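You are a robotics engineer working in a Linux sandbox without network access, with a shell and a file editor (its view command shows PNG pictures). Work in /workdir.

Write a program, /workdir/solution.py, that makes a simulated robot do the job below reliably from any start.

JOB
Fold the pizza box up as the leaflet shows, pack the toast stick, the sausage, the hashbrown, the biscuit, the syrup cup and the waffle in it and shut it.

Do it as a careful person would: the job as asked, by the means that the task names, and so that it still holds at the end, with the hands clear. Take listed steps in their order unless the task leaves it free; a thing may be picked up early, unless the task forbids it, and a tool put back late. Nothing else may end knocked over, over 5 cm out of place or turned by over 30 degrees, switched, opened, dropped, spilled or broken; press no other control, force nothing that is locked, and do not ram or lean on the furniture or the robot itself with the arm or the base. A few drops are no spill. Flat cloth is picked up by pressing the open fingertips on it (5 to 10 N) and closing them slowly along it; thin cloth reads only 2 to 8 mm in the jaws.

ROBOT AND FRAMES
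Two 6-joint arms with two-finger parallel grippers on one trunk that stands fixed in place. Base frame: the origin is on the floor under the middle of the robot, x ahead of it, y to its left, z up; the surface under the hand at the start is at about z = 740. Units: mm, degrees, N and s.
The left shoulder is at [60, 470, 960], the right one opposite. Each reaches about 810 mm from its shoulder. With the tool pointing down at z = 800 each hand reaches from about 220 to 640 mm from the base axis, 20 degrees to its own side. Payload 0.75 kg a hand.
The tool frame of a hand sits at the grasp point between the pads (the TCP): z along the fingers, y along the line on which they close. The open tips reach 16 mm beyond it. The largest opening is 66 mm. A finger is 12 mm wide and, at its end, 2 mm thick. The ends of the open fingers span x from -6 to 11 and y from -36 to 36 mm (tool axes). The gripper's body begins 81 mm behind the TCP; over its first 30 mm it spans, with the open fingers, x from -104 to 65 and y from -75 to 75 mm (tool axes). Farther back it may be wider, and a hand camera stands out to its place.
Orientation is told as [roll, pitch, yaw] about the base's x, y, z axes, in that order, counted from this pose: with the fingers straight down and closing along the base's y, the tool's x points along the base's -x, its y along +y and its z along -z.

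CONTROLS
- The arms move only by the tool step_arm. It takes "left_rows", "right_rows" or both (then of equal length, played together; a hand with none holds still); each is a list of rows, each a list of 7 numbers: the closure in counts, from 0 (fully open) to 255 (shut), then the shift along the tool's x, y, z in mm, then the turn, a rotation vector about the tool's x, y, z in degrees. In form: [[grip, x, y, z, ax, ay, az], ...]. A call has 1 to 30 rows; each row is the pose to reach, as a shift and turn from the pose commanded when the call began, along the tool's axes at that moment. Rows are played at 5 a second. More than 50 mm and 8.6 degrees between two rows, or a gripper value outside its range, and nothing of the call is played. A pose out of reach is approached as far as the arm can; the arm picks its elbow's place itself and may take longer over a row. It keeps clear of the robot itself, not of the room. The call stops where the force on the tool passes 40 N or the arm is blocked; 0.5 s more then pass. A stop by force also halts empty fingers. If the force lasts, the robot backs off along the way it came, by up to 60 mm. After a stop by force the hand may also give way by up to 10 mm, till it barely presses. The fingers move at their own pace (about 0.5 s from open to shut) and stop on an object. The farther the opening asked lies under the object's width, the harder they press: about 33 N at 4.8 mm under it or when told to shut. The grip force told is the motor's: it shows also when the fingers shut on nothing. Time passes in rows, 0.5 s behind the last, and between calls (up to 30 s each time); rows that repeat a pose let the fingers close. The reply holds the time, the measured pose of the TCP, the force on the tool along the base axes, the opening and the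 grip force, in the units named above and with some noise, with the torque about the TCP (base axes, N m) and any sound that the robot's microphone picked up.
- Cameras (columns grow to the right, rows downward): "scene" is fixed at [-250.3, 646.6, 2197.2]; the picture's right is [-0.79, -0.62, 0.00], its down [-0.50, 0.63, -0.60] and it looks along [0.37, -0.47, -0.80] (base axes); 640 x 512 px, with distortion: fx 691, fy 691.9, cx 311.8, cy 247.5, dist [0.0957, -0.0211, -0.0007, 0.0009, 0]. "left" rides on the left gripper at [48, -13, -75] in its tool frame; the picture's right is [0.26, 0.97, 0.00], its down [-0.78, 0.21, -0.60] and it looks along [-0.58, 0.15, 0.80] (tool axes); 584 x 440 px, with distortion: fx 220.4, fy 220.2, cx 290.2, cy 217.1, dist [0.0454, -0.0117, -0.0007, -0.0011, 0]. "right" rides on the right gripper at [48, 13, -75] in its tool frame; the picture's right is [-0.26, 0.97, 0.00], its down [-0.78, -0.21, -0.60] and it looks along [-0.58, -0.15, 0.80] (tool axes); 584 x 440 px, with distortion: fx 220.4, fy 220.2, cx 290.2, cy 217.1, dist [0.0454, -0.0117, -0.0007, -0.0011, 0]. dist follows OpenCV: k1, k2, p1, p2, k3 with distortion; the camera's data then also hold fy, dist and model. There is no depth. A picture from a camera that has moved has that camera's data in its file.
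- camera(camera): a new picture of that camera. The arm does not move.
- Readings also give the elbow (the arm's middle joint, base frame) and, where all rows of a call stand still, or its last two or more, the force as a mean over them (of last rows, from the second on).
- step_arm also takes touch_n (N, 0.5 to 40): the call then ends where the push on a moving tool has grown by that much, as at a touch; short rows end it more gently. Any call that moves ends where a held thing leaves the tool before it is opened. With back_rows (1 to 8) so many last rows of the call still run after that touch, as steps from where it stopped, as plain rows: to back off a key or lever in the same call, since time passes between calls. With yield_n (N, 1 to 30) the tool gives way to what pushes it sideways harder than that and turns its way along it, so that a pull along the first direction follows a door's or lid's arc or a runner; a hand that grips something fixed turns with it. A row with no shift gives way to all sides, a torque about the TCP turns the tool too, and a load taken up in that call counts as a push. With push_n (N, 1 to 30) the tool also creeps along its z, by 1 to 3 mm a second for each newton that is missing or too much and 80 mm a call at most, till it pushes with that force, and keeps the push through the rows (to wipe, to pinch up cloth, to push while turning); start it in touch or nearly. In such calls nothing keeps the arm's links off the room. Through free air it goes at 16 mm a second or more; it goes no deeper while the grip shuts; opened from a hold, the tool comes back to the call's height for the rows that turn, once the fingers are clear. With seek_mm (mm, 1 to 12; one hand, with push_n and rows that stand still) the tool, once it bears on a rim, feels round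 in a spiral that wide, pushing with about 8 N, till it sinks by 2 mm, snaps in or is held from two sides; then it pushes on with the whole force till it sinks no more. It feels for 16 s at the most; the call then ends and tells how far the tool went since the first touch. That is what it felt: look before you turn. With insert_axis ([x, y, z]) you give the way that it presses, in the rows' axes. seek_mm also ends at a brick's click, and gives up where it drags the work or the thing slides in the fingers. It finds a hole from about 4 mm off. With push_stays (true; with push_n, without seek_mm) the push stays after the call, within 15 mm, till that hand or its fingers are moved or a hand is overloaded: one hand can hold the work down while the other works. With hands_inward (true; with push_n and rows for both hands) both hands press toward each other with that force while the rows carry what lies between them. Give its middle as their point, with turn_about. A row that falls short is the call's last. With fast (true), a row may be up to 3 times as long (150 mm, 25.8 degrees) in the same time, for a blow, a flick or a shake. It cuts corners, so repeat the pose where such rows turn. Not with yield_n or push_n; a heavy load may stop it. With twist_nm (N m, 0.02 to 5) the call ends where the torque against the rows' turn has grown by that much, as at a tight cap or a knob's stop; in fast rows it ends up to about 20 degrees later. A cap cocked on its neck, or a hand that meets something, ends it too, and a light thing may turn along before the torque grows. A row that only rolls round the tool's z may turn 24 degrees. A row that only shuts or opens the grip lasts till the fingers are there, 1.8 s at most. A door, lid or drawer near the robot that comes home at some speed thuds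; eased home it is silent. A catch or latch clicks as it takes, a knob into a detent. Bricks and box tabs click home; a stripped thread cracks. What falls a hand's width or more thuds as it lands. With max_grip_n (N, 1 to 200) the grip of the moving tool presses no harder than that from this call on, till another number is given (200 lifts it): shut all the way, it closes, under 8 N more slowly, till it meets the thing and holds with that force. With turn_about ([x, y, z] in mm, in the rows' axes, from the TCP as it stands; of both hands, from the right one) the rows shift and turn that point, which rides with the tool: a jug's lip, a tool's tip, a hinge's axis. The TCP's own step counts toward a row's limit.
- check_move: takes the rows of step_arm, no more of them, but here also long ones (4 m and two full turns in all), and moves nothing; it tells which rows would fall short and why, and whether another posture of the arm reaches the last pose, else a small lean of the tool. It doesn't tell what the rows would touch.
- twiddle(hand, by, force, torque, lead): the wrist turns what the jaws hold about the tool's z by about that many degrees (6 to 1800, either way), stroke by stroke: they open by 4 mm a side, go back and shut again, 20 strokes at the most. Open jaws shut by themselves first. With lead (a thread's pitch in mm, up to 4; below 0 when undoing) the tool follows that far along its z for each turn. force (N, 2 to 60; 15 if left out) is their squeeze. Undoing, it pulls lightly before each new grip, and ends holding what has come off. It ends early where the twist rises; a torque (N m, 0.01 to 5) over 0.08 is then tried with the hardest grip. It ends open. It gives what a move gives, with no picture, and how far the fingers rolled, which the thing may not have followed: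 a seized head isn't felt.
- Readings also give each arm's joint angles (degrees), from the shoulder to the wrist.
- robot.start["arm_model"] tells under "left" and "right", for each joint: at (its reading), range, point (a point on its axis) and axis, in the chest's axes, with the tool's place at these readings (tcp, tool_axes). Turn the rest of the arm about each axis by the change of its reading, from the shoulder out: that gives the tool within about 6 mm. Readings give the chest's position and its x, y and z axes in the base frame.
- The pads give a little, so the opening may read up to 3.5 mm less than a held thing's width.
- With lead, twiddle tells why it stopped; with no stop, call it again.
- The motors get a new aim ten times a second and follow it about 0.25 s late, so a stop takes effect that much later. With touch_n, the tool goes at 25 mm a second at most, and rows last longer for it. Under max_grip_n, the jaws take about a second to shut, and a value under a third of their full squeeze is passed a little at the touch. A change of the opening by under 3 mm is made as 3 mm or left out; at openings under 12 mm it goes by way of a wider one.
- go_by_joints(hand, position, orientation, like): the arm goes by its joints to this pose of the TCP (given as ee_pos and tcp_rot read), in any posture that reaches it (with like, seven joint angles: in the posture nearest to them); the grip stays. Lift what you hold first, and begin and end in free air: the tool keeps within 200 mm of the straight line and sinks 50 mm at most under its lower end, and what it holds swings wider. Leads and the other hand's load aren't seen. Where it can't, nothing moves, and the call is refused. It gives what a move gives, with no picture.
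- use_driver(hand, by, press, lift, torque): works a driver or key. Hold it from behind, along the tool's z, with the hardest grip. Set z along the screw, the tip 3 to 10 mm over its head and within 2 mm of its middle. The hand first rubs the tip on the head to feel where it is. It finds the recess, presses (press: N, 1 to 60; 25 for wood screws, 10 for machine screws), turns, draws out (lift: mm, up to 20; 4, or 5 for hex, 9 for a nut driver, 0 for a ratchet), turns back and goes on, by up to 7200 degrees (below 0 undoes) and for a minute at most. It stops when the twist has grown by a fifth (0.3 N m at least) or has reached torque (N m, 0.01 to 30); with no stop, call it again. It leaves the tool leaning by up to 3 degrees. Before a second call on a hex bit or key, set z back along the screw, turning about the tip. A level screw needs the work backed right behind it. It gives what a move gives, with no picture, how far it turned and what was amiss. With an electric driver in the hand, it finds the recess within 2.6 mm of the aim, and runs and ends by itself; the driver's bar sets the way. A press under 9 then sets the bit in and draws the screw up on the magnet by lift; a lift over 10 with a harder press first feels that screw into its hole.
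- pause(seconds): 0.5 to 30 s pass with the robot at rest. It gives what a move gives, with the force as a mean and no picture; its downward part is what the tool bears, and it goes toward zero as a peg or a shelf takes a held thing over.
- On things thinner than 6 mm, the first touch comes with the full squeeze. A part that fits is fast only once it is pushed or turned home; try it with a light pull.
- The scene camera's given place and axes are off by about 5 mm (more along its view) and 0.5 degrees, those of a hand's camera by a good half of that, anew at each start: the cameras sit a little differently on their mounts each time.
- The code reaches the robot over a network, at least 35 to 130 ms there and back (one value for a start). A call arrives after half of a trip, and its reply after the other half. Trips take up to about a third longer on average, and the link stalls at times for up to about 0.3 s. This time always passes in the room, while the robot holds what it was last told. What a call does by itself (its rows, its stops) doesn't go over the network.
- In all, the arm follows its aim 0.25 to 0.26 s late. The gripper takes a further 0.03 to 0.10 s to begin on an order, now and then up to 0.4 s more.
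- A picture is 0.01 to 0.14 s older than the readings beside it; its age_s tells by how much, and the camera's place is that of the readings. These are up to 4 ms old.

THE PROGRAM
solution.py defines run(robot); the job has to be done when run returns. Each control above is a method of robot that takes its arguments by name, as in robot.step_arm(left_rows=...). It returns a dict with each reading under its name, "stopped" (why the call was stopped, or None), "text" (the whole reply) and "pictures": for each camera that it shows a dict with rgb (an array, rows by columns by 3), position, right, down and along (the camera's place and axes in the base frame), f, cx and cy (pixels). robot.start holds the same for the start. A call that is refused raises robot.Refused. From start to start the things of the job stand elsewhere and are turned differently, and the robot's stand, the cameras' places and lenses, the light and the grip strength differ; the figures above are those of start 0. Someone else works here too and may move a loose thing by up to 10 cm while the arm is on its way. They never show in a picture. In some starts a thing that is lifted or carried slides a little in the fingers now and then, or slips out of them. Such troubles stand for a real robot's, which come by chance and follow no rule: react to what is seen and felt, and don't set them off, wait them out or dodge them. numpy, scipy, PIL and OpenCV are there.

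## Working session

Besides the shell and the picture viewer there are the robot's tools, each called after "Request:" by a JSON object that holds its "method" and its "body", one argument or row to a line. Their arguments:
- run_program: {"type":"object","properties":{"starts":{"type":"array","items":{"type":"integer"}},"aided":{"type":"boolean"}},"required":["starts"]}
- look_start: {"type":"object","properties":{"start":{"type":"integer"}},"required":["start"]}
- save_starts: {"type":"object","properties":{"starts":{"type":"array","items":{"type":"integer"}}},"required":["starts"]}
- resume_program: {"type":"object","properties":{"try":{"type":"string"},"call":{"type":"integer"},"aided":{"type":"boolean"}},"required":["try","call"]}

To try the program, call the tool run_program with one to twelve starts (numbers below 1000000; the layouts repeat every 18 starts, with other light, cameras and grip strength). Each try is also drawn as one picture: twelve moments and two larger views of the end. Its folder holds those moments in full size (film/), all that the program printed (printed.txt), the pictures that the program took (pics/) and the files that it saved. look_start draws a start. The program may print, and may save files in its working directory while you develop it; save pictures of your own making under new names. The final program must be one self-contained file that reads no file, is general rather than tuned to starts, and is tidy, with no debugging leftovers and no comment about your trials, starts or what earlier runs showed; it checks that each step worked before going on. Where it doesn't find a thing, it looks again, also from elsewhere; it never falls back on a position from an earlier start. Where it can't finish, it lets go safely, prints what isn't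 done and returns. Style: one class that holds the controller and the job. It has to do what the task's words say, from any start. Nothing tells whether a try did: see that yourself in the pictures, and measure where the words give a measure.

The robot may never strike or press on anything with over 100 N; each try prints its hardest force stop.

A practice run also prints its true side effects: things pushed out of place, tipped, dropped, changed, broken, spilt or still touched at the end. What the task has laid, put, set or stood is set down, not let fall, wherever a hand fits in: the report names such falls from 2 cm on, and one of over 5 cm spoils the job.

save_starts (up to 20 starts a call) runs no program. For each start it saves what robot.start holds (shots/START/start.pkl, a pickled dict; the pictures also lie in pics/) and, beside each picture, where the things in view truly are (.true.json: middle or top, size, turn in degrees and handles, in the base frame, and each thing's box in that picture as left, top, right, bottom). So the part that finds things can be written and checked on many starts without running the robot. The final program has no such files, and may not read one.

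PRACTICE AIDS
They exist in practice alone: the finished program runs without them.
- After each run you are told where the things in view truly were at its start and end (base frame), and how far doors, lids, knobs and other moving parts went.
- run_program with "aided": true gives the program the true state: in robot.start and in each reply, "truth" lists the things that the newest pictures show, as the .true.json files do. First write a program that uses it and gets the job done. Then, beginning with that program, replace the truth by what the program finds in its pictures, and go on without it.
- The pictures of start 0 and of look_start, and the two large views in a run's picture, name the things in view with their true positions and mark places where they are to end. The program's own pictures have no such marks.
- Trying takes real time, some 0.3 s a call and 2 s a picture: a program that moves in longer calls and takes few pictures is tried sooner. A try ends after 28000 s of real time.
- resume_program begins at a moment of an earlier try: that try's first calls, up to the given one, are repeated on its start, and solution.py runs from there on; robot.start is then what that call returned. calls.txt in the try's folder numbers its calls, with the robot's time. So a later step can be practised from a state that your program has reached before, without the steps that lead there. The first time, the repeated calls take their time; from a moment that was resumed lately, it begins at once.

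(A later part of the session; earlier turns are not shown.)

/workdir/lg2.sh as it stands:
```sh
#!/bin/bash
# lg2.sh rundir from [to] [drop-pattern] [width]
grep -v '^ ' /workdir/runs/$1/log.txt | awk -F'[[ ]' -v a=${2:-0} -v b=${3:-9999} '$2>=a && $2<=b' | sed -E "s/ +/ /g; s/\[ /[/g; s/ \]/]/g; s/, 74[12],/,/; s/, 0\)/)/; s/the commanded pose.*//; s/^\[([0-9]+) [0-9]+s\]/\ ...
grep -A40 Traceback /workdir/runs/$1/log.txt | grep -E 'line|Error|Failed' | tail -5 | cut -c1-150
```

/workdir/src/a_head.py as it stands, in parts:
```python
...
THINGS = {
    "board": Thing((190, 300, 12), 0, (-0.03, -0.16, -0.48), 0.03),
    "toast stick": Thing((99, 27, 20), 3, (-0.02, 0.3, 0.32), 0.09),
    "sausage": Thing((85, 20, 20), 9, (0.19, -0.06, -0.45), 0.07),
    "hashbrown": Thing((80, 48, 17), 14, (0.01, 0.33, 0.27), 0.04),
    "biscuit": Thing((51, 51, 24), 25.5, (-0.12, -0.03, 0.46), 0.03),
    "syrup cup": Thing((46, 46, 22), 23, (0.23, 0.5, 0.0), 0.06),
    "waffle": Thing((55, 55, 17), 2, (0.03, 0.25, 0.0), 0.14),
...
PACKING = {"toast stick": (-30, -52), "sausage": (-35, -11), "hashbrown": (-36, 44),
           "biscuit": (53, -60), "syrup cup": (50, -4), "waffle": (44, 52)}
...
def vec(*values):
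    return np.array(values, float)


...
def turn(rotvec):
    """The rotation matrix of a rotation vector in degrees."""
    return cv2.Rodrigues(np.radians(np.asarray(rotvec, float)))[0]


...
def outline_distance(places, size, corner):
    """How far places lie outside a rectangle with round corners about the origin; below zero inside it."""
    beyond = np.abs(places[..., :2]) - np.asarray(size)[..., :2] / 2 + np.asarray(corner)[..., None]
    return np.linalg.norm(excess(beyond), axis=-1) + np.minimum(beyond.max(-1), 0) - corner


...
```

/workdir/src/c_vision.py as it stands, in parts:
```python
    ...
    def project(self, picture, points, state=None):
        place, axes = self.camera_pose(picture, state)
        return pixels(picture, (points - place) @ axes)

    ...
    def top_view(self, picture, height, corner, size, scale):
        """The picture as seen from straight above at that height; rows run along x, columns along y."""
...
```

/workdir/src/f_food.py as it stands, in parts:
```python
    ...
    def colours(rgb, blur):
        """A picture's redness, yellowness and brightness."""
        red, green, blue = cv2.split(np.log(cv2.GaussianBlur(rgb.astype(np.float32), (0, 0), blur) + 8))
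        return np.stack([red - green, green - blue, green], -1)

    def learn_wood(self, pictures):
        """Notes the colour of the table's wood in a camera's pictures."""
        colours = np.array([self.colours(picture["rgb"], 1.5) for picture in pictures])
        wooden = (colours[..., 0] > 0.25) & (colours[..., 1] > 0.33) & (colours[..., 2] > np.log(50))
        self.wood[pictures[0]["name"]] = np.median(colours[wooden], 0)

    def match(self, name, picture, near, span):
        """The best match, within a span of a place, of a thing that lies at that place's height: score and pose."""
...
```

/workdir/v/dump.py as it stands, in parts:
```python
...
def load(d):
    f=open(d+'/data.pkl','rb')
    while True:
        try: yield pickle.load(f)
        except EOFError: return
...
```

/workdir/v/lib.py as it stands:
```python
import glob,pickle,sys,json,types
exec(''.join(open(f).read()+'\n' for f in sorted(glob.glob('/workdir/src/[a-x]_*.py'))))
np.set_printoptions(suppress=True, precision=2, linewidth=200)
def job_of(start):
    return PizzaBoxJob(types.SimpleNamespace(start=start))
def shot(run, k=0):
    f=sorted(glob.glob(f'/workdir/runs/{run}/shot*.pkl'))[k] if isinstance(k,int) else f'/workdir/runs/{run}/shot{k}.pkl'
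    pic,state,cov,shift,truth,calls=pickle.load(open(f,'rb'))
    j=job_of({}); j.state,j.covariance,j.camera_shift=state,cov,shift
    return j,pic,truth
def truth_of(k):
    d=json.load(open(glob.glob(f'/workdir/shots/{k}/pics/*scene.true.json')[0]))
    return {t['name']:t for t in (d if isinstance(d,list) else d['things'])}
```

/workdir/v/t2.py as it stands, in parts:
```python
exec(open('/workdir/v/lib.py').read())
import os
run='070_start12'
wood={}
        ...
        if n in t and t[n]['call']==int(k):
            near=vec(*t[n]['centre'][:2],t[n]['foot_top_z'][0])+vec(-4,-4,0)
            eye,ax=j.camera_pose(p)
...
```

```bash
cd /workdir; cat > v/t3.py <<'E'
exec(open('/workdir/v/lib.py').read())
run='070_start12'
wood={'right': vec(0.32, 0.4 , 4.4), 'left': vec(0.38, 0.4 , 4.55), 'scene': vec(0.35, 0.41, 4.38)}
tiles=[]
for k,n in (('0700','sausage'),('0891','sausage'),('0901','sausage'),('0912','sausage'),('0921','sausage'),('0932','sausage'),('1065','sausage'),('0700','syrup cup'),('1028','syrup cup'),('1038','syrup cup'),('1048','syrup cup'),('1065','syrup cup'),('1053','waffle'),('1065','waffle'),('0710','toast stick')):
    j,p,t=shot(run,k); j.wood=wood
    near=vec(*t[n]['centre'][:2],t[n]['foot_top_z'][0])+vec(-4,-4,0)
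    size,corner,tint,_=THINGS[n]
    v=j.top_view(p,near[2]+size[2]-(9 if n=='sausage' else 2),near[:2]-65,[130,130],0.625)
    c=j.colours(v,2.5)-wood[p['name']]
    g=np.stack(np.meshgrid(*[np.arange(-65,65,0.625)]*2,indexing='ij'),-1)
    d=outline_distance(g@turn(Z*t[n]['yaw'])[:2,:2],size,corner)
    print(k,n,p['name'],*[np.percentile(c[d<-3][:,i],[15,50,85]) for i in range(3)],tint,t[n]['tilt'])
    tiles.append(cv2.putText(np.ascontiguousarray(np.clip(v*1.3,0,255).astype(np.uint8)[...,::-1]),k+p['name'][0],(3,14),0,0.5,(0,255,0)))
cv2.imwrite('v/a.png',np.vstack([np.hstack(tiles[i:i+5]) for i in (0,5,10)]))
E
python3 v/t3.py
```

```text
0700 sausage scene [0.06 0.13 0.16] [-0.18 -0.14 -0.08] [-0.63 -0.47 -0.27] (0.19, -0.06, -0.45) 0
0891 sausage left [-0.04  0.04  0.18] [-0.28 -0.2  -0.05] [-0.62 -0.48 -0.32] (0.19, -0.06, -0.45) 0
0901 sausage left [-0.27 -0.02  0.1 ] [-0.41 -0.24 -0.13] [-0.94 -0.51  0.35] (0.19, -0.06, -0.45) 1
0912 sausage left [-0.07  0.07  0.13] [-0.3  -0.18 -0.12] [-0.5  -0.4  -0.18] (0.19, -0.06, -0.45) 0
0921 sausage right [0.05 0.11 0.18] [-0.19 -0.14 -0.06] [-0.92 -0.64 -0.44] (0.19, -0.06, -0.45) 0
0932 sausage right [-0.01  0.14  0.22] [-0.26 -0.11  0.01] [-1.14 -0.93 -0.76] (0.19, -0.06, -0.45) 0
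1065 sausage left [-0.04  0.09  0.17] [-0.17 -0.07  0.08] [-0.9  -0.65 -0.07] (0.19, -0.06, -0.45) 0
0700 syrup cup scene [0.14 0.26 0.29] [0.31 0.83 1.03] [-0.3  -0.1   0.06] (0.23, 0.5, 0.0) 0
1028 syrup cup left [0.08 0.19 0.22] [0.16 0.42 0.57] [-0.61 -0.34 -0.22] (0.23, 0.5, 0.0) 0
1038 syrup cup left [0.06 0.15 0.2 ] [0.11 0.24 0.45] [-0.04  0.07  0.24] (0.23, 0.5, 0.0) 1
1048 syrup cup left [0.06 0.16 0.19] [0.12 0.29 0.41] [-0.15  0.    0.13] (0.23, 0.5, 0.0) 0
1065 syrup cup left [-0.06  0.01  0.05] [0.09 0.22 0.38] [-0.71 -0.39 -0.17] (0.23, 0.5, 0.0) 0
1053 waffle left [-0.02  0.02  0.06] [0.18 0.24 0.31] [-0.68 -0.22 -0.01] (0.03, 0.25, 0.0) 0
1065 waffle left [-0.04  0.01  0.1 ] [0.07 0.15 0.27] [-0.73 -0.21  0.2 ] (0.03, 0.25, 0.0) 0
0710 toast stick left [-0.19 -0.11 -0.01] [-0.19 -0.    0.23] [0.02 0.23 0.56] (-0.02, 0.3, 0.32) 1
```

View /workdir/v/a.png

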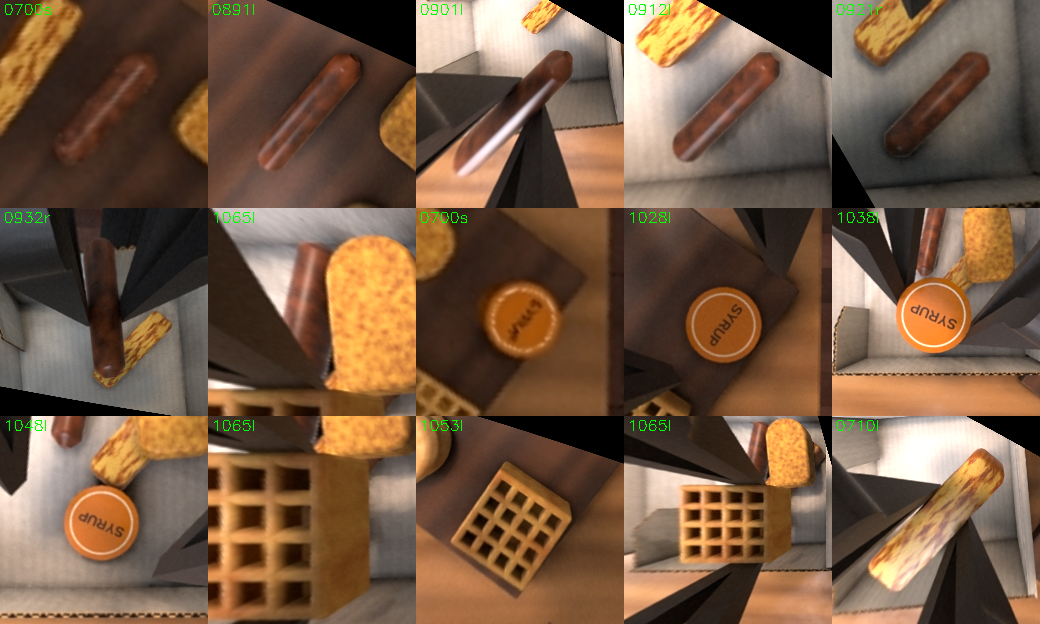

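```bash
cd /workdir; cat v/g4.py | head -30; python3 - <<'E'
import json,glob
print(glob.glob('/workdir/shots/3/pics/*'))
d=json.load(open(glob.glob('/workdir/shots/3/pics/*left.true.json')[0]))
d=d if isinstance(d,list) else d['things']
print([t['name'] for t in d]); print(d[0])
E
```

```text
exec(open('/workdir/v/lib.py').read())
import time
data=pickle.load(open('/workdir/v/foods.pkl','rb')); L=pickle.load(open('/workdir/v/foodlabels.pkl','rb'))
R={}; t0=time.time()
for i,n,c,yaw in L:
    k,p,t=data[i]; j=job_of({}); cam='scene' if p['name']=='scene' else 'hand'
    if cam=='scene' and data[i-1][0]==k: continue
    s,pose=j.match(n,p,vec(470,20,752) if cam=='scene' else vec(*c,752),380 if cam=='scene' else 125)
    e=np.linalg.norm(pose[:2]-c); ye=wrap(pose[3]-yaw,symmetry(n))*(symmetry(n)>15)
    # second best: blank out the food
    q=dict(p); q['rgb']=p['rgb'].copy(); size=THINGS[n].size
    pts=np.array([vec(*c,z)+turn(Z*yaw)@vec(a*(size[0]/2+5),b*(size[1]/2+5),0) for a in (1,-1) for b in (1,-1) for z in (752,752+size[2])])
    cv2.fillConvexPoly(q['rgb'],cv2.convexHull(np.int32(j.project(p,pts))),(60,45,40))
    s2,p2=j.match(n,q,vec(470,20,752) if cam=='scene' else vec(*c,752),380 if cam=='scene' else 125)
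    riv=max(j.match(o,p,pose,25)[0] for o in PACKING if o!=n); riv2=max(j.match(o,q,p2,25)[0] for o in PACKING if o!=n)
    R.setdefault((n,cam),[]).append((s,s2*(s2>riv2),e,abs(ye),s-riv))
    if s<0.25 or s<riv+0.05 or s2>max(0.2,riv2): print(k,i,n,cam,round(s,2),round(riv,2),'false',round(s2,2),round(riv2,2),round(e,1),ye,p2[:2])
for k,v in sorted(R.items()): v=np.array(v); print(k,len(v),'score',v[:,0].min().round(2),np.median(v[:,0]).round(2),'false',v[:,1].max().round(2),'err',np.median(v[:,2]).round(1),v[:,2].max().round(1),'yaw',v[:,3].max())
print(time.time()-t0)
for i,(k,p,t) in enumerate(data):
    if p['name']=='scene' and data[i-1][0]!=k and 'serving board' in t:
        s,pose=job_of({}).match('board',p,vec(470,20,TABLE),330); b=t['serving board']; print(k,round(s,2),pose[:2]-b['centre'][:2],wrap(pose[3]-b['yaw'],180),end=' | ')
['/workdir/shots/3/pics/000_scene.png', '/workdir/shots/3/pics/000_left.json', '/workdir/shots/3/pics/000_left.png', '/workdir/shots/3/pics/000_scene.json', '/workdir/shots/3/pics/000_scene.true.json', '/workdir/shots/3/pics/000_right.true.json', '/workdir/shots/3/pics/000_right.png', '/workdir/shots/3/pics/000_left.true.json', '/workdir/shots/3/pics/000_right.json']
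['pizza box', 'toast stick', 'pizza box inside', 'sausage', 'hashbrown', 'biscuit', 'syrup cup', 'waffle', 'serving board', 'pizza box inner wall', 'pizza box wall top', 'pizza box front wall', 'pizza box right front ear', 'pizza box left front ear', 'pizza box right side', 'pizza box left side']
{'name': 'pizza box', 'centre': [350.0, -251.0, 741.0], 'size': [193.0, 203.0, 3.0], 'yaw': -167.0, 'tilt': 0, 'foot_top_z': [740.0, 743.0], 'box': [-11, 17, 53, 118]}
```

```bash
cd /workdir; cat > v/g6.py <<'E'
exec(open('/workdir/v/lib.py').read())
import os
data=pickle.load(open('/workdir/v/foods.pkl','rb')); L=pickle.load(open('/workdir/v/foodlabels.pkl','rb'))
items=[]
for i,n,c,yaw in L:
    k,p,t=data[i]; j=job_of({}); cam='scene' if p['name']=='scene' else 'hand'
    if cam=='scene' and data[i-1][0]==k: continue
    j.learn_wood([p]); items.append((n,cam,j,p,vec(*c,752),yaw))
wood={'right': vec(0.32, 0.4 , 4.4), 'left': vec(0.38, 0.4 , 4.55), 'scene': vec(0.35, 0.41, 4.38)}
for n,ks in {'sausage':'0702 0891 0912 0921 0941 0943 0950 0980 1001','syrup cup':'0952 1028 1048','toast stick':'0702 0722 0726 0941 0950','waffle':'1053 1104','biscuit':'0952 1053','hashbrown':'1038 0975 0980'}.items():
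    for k in ks.split():
        j,p,t=shot('070_start12',k); j.wood=wood
        items.append((n,'near',j,p,vec(*t[n]['centre'][:2],t[n]['foot_top_z'][0])+vec(-4,-4,0),t[n]['yaw']))
def ev(name):
    R={}
    for n,cam,j,p,c,yaw in items:
        if n!=name: continue
        near,span=(vec(470,20,752),380) if cam=='scene' else (c,125)
        s,pose=j.match(n,p,near,span); e=np.linalg.norm(pose[:2]-c[:2])
        q=dict(p); q['rgb']=p['rgb'].copy(); size=THINGS[n].size
        pts=np.array([vec(*c[:2],z)+turn(Z*yaw)@vec(a*(size[0]/2+5),b*(size[1]/2+5),0) for a in (1,-1) for b in (1,-1) for z in (c[2],c[2]+size[2])])
        cv2.fillConvexPoly(q['rgb'],cv2.convexHull(np.int32(j.project(p,pts))),(60,45,40))
        s2,p2=j.match(n,q,near,span)
        riv=max(j.match(o,p,pose,25)[0] for o in PACKING if o!=n); riv2=max(j.match(o,q,p2,25)[0] for o in PACKING if o!=n)
        R.setdefault(cam,[]).append((s,s2*(s2>riv2),e,s-riv))
    return ' | '.join(f"{k} {len(v)} s {np.min(v,0)[0]:.2f} {np.median(v,0)[0]:.2f} false {np.max(v,0)[1]:.2f} e {np.median(v,0)[2]:.0f} {np.max(v,0)[2]:.0f} lead {np.min(v,0)[3]:.2f}" for k,v in sorted(R.items()))
for name,tints in eval(sys.argv[1]).items():
    for tint in tints:
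        if tint: THINGS[name]=THINGS[name]._replace(tint=tint)
        print(name,THINGS[name].tint,ev(name),flush=True)
E
python3 v/g6.py "{'sausage':[0,(0.15,-0.12,-0.45),(0.13,-0.16,-0.45),(0.11,-0.2,-0.45)],'syrup cup':[0,(0.2,0.42,-0.05),(0.18,0.38,-0.1)]}" & python3 v/g6.py "{'toast stick':[0],'waffle':[0],'biscuit':[0],'hashbrown':[0]}" > /tmp/o2; wait; cat /tmp/o2
```

```text
sausage (0.19, -0.06, -0.45) hand 22 s 0.23 0.48 false 0.08 e 1 3 lead 0.14 | near 9 s 0.23 0.28 false 0.04 e 3 8 lead -0.05 | scene 12 s 0.43 0.50 false 0.17 e 2 4 lead 0.33
sausage (0.15, -0.12, -0.45) hand 22 s 0.27 0.44 false 0.12 e 1 7 lead 0.20 | near 9 s 0.33 0.42 false 0.12 e 5 8 lead 0.19 | scene 12 s 0.23 0.36 false 0.26 e 7 13 lead 0.13
sausage (0.13, -0.16, -0.45) hand 22 s 0.28 0.39 false 0.12 e 2 8 lead 0.22 | near 9 s 0.37 0.45 false 0.18 e 4 8 lead 0.25 | scene 12 s 0.25 0.33 false 0.32 e 10 117 lead -0.05
sausage (0.11, -0.2, -0.45) hand 22 s 0.26 0.35 false 0.30 e 4 94 lead -0.12 | near 9 s 0.40 0.49 false 0.26 e 4 10 lead 0.25 | scene 12 s 0.27 0.32 false 0.30 e 53 173 lead -0.19
syrup cup (0.23, 0.5, 0.0) hand 12 s 0.09 0.57 false 0.00 e 2 4 lead -0.05 | near 3 s 0.27 0.39 false 0.00 e 8 8 lead 0.09 | scene 12 s 0.41 0.59 false 0.00 e 2 4 lead 0.24
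syrup cup (0.2, 0.42, -0.05) hand 12 s 0.15 0.52 false 0.00 e 2 4 lead 0.02 | near 3 s 0.42 0.45 false 0.00 e 8 8 lead 0.25 | scene 12 s 0.40 0.54 false 0.00 e 2 4 lead 0.23
syrup cup (0.18, 0.38, -0.1) hand 12 s 0.20 0.46 false 0.00 e 2 5 lead 0.07 | near 3 s 0.44 0.48 false 0.00 e 7 8 lead 0.31 | scene 12 s 0.33 0.47 false 0.00 e 2 4 lead 0.16
toast stick (-0.02, 0.3, 0.32) hand 12 s 0.25 0.54 false 0.40 e 2 137 lead -0.26 | near 5 s 0.48 0.50 false 0.00 e 2 4 lead 0.25 | scene 12 s 0.54 0.60 false 0.00 e 2 3 lead 0.24
waffle (0.03, 0.25, 0.0) hand 16 s 0.26 0.56 false 0.12 e 1 25 lead 0.16 | near 2 s 0.39 0.39 false 0.00 e 4 5 lead 0.27 | scene 12 s 0.41 0.45 false 0.00 e 2 4 lead 0.09
biscuit (-0.12, -0.03, 0.46) hand 35 s 0.34 0.67 false 0.26 e 2 5 lead 0.30 | near 2 s 0.63 0.64 false 0.25 e 7 7 lead 0.55 | scene 12 s 0.58 0.72 false 0.29 e 1 2 lead 0.53
hashbrown (0.01, 0.33, 0.27) hand 36 s 0.22 0.70 false 0.14 e 1 14 lead 0.02 | near 3 s 0.63 0.65 false 0.00 e 3 4 lead 0.30 | scene 12 s 0.56 0.71 false 0.00 e 1 2 lead 0.32
```

```bash
cd /workdir; cat v/g5.py | head -60; cat v/mock.py | head -70; ./lg2.sh 061_start12 590 630 "NBE|FBE|FW|NW|flap|FFE|NFE" 200 | tail -32
```

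```text
exec(open('/workdir/v/lib.py').read())
import time
ARR={'toast stick':(0,-115,2),'sausage':(-10,-55,-3),'hashbrown':(-45,25,88),'biscuit':(45,25,0),'syrup cup':(-45,120,0),'waffle':(45,112,3)}
PizzaBoxJob.log=lambda *a:None
def layout(k):
    st=pickle.load(open(f'/workdir/shots/{k}/start.pkl','rb')); j=job_of(st); t={}
    for f in glob.glob(f'/workdir/shots/{k}/pics/*.true.json'):
        d=json.load(open(f)); t.update({x['name']:x for x in (d if isinstance(d,list) else d['things'])})
    if 'serving board' in t: b=t['serving board']; c,yaw=vec(*b['centre']),b['yaw']
    else:
        n=next(n for n in ARR if n in t); yaw=t[n]['yaw']-ARR[n][2]; c=vec(*t[n]['centre'])-turn(Z*yaw)@vec(*ARR[n][:2],0)
    j.things={n:vec(*(c+turn(Z*yaw)@vec(*a[:2],0))[:2],752,yaw+a[2]) for n,a in ARR.items()}; j.things['board']=vec(*c[:2],740,yaw)
    p=dict(st['pictures']['scene'],name='scene'); j.find_blank(p)
    fs=[d for d in sorted(glob.glob('/workdir/runs/068_*')) if int(d[-3:])%18==k]
    if fs:
        p=pickle.load(open(sorted(glob.glob(fs[0]+'/shot*.pkl'))[0],'rb'))[0]; j.map_table([p])
    else:
        j.map_table([p]); edge=int(np.median([np.argmax(j.support[:,i]>0) for i in range(130,170)]))
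        g=np.stack(np.meshgrid(*[MAP_CORNER[i]+np.arange(0,MAP_SIZE[i],MAP_STEP) for i in (0,1)],indexing='ij'),-1)
        bd=outline_distance((g-c[:2])@turn(Z*yaw)[:2,:2],(190,300),0)<0
        left=(g[...,1]>-120)&(g[...,0]<edge*5+410)
        j.room=depth_map(((j.room>0)|left)&~bd); j.support=depth_map(((j.support>0)|left&(g[...,0]>edge*5))&~bd)
    j.covariance[:]=np.eye(STATE_SIZE)*0.1
    for h in HANDS: j.aim[h]=inverse(h,PARKED[h],DOWN)
    j.pose=lambda h:(PARKED[h],DOWN)
    return j
if __name__=='__main__':
  if sys.argv[1]=='B': PACKING.update({"toast stick": (-30, -52), "sausage": (-35, -11), "hashbrown": (-36, 44),"biscuit": (54, -60), "syrup cup": (50, -4), "waffle": (44, 53)})
  for k in eval(sys.argv[2]):
    j=layout(k); t0=time.time()
    for n in CREASES: j.state[FOLD[n]]=0 if n in('back','lid') else 65 if n=='flap' else 90
    for _ in range(3): j.state[BOX]=j.best_place([j.back_cost])[0]
    j.state[FOLD['back']],j.state[FOLD['lid']]=35,30
    out=[]
    waiting=list(PACKING)
    for _ in range(20):
        if not waiting: break
        try: pl=j.next_transfer(waiting)
        except Failed as e: out.append('FAIL'+str(e)); break
        n=pl.name; j.things[n]=pl.goal; done=np.array_equal(pl.goal,j.slot(n))
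        out.append(f"{n[:2]}:{pl.hand[0].upper()}{pl.cost:.0f}/{pl.take[1]}"+'r'*bool(pl.take[2])+'p'*bool(pl.put[2])+('' if done else {740:'>t',743:'>x',752:'>b'}[int(pl.goal[2])]))
        if done: waiting.remove(n)
    print(k,j.state[BOX].astype(int),int(np.linalg.norm(j.at(0,0,0)[:2]-SHOULDER['left'][:2])),' '.join(out),int(time.time()-t0),flush=True)
"""Dry run of solution.py: ideal arms, no pictures. usage: mock.py mark.pkl [seed]"""
import sys,os,types,pickle,random
os.makedirs('/tmp/mock',exist_ok=True)
mark=os.path.abspath(sys.argv[1]); os.chdir('/tmp/mock')
random.seed(int(sys.argv[2]) if len(sys.argv)>2 else 0)
exec(open('/workdir/solution.py').read())
class Mock(Dev):
    def call(self, control, **a):
        r=dict(self.reading,stopped=None,text=''); self.calls+=1
        for h in HANDS:
            if control=='step_arm' and h+'_rows' in a:
                rows=a[h+'_rows']; assert 1<=len(rows)<=30
                r['time_s']+=0.2*len(rows)+0.5
                q=self.aim[h]-self.state[JOINTS[h]]; tip,tool=forward(h,q)
                r[h+'_ee_pos']=list(tip-tool@TIP); r[h+'_tcp_rot']=list(to_rpy(tool)); r[h+'_joint angles']=list(np.insert(q,2,0))
                r[h+'_contact_force']=list(-self.force[h])
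                w=OPEN*(1-rows[-1][0]/255)
                r[h+'_width']=min(OPEN,max(w+(9 if 28<w<58 and random.random()<0.9 else 0),2.5))
        if control=='pause': r['time_s']+=a['seconds']
        self.reading=r; return r
    def look(self,camera='right'): self.covariance=np.diag(np.minimum(np.diag(self.covariance),1))
    def peek(self,*a): pass
    def tell(self,*a): pass
    def angles(self): return {}
    def snap(self,*a): pass
    def get_ready(self): pass
    def sync(self,*a): pass
    def survey_left(self): pass
    def shoot(self,name): return dict(name=name)
    def observe(self,p): self.look()
    def spotted(self,*a): pass
    def match(self,name,picture,near,span):
        if name not in self.things:
            t=self.truth[name.replace('board','serving board')]; self.things[name]=vec(*t['centre'][:2],t['foot_top_z'][0],t['yaw'])
        return 0.5,self.things[name].copy()
    def sight(self,name,picture,near,span):
        self.match(name,picture,near,span); return True
    def grip(self,hand,width,rows=1):
        super().grip(hand,width,rows)
        if self.squeeze==4 and width==0: self.reading[hand+'_width']=self.food_width
    def pick_up(self,plan):
        self.food_width=THINGS[plan.name].size[1]; return super().pick_up(plan)
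m=pickle.load(open(mark,'rb'))
j=Mock(types.SimpleNamespace(start=m['reading']),[mark])
try: experiment(j)
except Exception: print(traceback.format_exc()[-900:])
print('calls',j.calls,'time',round(j.reading['time_s']))
590 push 80 21 err [4.8 -2.2 3.6] w 39.1 gf 0.9 F [-1.3 -7.9 1.7] (365,-139,-2,1) inner=108 top=40 front=89 near=86 far=86
591 push 90 17 err [8. -3.7 3.9] w 39.1 gf 0.6 F [-0.9 -8.5 0.6] (368,-136,743,-2,1) inner=112 top=45 front=89 near=86 far=86
592 push 94 16 err [8.2 -3.1 2.] w 38.8 gf 0.0 F [0.9 -5.6 1.7] (368,-136,743,-2,1) inner=117 top=49 front=90 near=87 far=87
594 MARK pushed call 594
596 press 10 [array([92.3,46.9]),array([108.9,28.9])] err [4.7 5. -2.3] w 24.5 gf 20.9 F [-1.7 7.6 9.7] (368,-137,747,-2,3) inner=119 top=54 front=90 near=88 back=-2 far=88
598 press 14 [array([92.2,46.7]),array([108.6,28.9])] err [4.8 4.8 -2.4] w 24.2 gf 20.0 F [-0. 6.6 12.3] (368,-137,748,-2,4) inner=119 top=56 front=90 near=88 back=-2 far=88
600 press 18 [array([93.2,45.9]),array([108.9,28.9])] err [5. 5.4 -2.8] w 23.2 gf 22.0 F [-1.2 7.8 17.2] (369,-138,751,-2,6) inner=113 top=65 front=90 near=88 back=-2 far=88
602 press 22 [array([93.9,44.7]),array([108.8,28.5])] err [5.1 5.7 -3.6] w 22.0 gf 19.3 F [0.3 7.6 18.9] (369,-139,756,-1,8) inner=106 top=74 front=90 near=88 back=-3 far=88
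603 NOTE ['heard: click,click']
604 press 26 [array([98.6,38.4]),array([109.6,26.6])] err [5.2 8.4 -7.7] w 16.1 gf 21.3 F [-0.7 6.9 20.9] (369,-137,781,-1,23) inner=98 top=82 front=90 near=89 back=-3 far=89
606 press 30 [array([98.3,38.2]),array([109.4,26.4])] err [4.9 8.2 -7.9] w 16.1 gf 22.0 F [-0.8 6.2 25.8] (368,-138,782,-1,24) inner=97 top=83 front=90 near=89 back=-3 far=89
608 press 32 [array([98.2,37.6]),array([109.1,25.8])] err [4.6 8. -8.5] w 16.1 gf 22.0 F [0.1 6.2 27.6] (368,-138,782,-1,24) inner=97 top=84 front=90 near=89 back=-3 far=89
610 press 32 [array([98. ,37.2]),array([108.9,25.4])] err [4.2 7.8 -8.9] w 16.1 gf 21.9 F [1.7 6.6 27.8] (368,-138,782,-1,24) inner=96 top=84 front=90 near=89 back=-3 far=89
612 press 32 [array([98. ,37.1]),array([108.9,25.3])] err [3.8 7.8 -9.] w 16.1 gf 21.9 F [-0.4 5.5 26.4] (367,-138,783,-1,24) inner=95 top=85 front=90 near=89 back=-3 far=89
614 press 32 [array([97.9,36.8]),array([108.8,25.])] err [3.5 7.7 -9.3] w 16.1 gf 22.5 F [-0.2 5.9 28.1] (367,-138,783,-1,24) inner=95 top=86 front=90 near=89 back=-3 far=89
616 press 32 [array([97.4,36.7]),array([108.4,24.9])] err [3. 7.3 -9.4] w 16.1 gf 21.9 F [0.2 6. 25.9] (367,-138,783,-1,24) inner=94 top=87 front=90 near=89 back=-3 far=89
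620 eased err [1.8 7.1 -9.8] w 15.8 gf 21.5 F [2. 3.2 -0.6] (366,-137,783,-1,25) inner=94 top=87 front=90 near=89 far=89
621 right back err [-6.6 8.2 4.1] w 38.8 gf 0.1 F [-1.7 3. 2.1] (357,-145,784,0,25) inner=93 top=86 front=89 near=89 far=89
622 right off err [-2.8 1.9 -0.1] w 38.8 gf 0.0 F [-0.6 1.5 0.7] (350,-148,790,-2,28) inner=93 top=86 front=90 near=89 far=89
623 loose err [-4.7 -1.6 -2.2] w 44.6 gf 0.0 F [0.7 -0.1 -0.2] (351,-144,-2) inner=93 top=86 front=90 near=89 far=89
624 left off err [-3.1 0.2 -3.6] w 50.5 gf 0.0 F [0.3 0.5 -0.7] (351,-144,-2) inner=93 top=86 front=90 near=89 far=89
627 look right 137/0 d [-4.4 -2.2 -0.7] 
628 latched err [-0.9 -5. -2.8] w 64.8 gf 0.0 F [0.9 0.7 -0.9] (351,-144,-2) inner=93 top=86 front=90 near=89 far=89
628 MARK end call 628
```

```bash
cd /workdir; ls runs | sed -E 's/_start/ /' | awk '{a[$1]=a[$1]" "$2} END{for(k in a) print k":"a[k]}' | sort | tail -26 | tr '\n' ';'; echo; for d in $(grep -l "seated" runs/*/log.txt | tail -8); do echo $d $(tail -1 $d | cut -c1-40); grep -E "crease|rolled|RETRY" $d | awk '/crease/{printf " | %s %s", $4, $NF} /RETRY/{printf " R"} END{print ""}'; done
```

```text
046: 12 2 8;047: 2;048: 2;049: 2;050: 12 2 8;051: 2;052: 12;053: 12;054: 12;055: 12;056: 12;057: 12;058: 12;059: 12;060: 12;061: 12;062: 12;063: 12;064: 12;065: 12;066: 12;067: 12;068: 100 101 102 103 104 105 106 107 108 110 112 116;069: 12;070: 12;071: 12;
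runs/050_start12/log.txt [483 1033s] MARK end call 483
 | far 0 | far 10 | far 29 | far 73 | far 86 | near 0 | near 12 | near 31 | near 71 | near 89 R R R R R | inner 0 | inner 13 | inner 30 | inner 90 | near 0 | near 24 | near 76 | near 108 | far 0 | far 2 | far 21 | far 43 | far 76 R | far 101 | flap 0 | flap 12 | flap 45 | flap 92
runs/050_start2/log.txt [296 604s] MARK end call 296
 | near 0 | near 17 | near 36 | near 70 | near 93 | far 0 | far 0 | far 0 | far 1 | far 2 | far 10 | far 27 | far 68 | far 82 R R R R R R R R R
runs/050_start8/log.txt [349 713s] MARK end call 349
 | far 0 | far 5 | far 18 | far 33 | far 70 | far 83 | near 0 | near 21 | near 41 | near 10 | near 26 | near 71 | near 97 R R R | inner 0 | inner 12 | inner 42 | inner 68 R R R R R R |  self.crease_cost,
```

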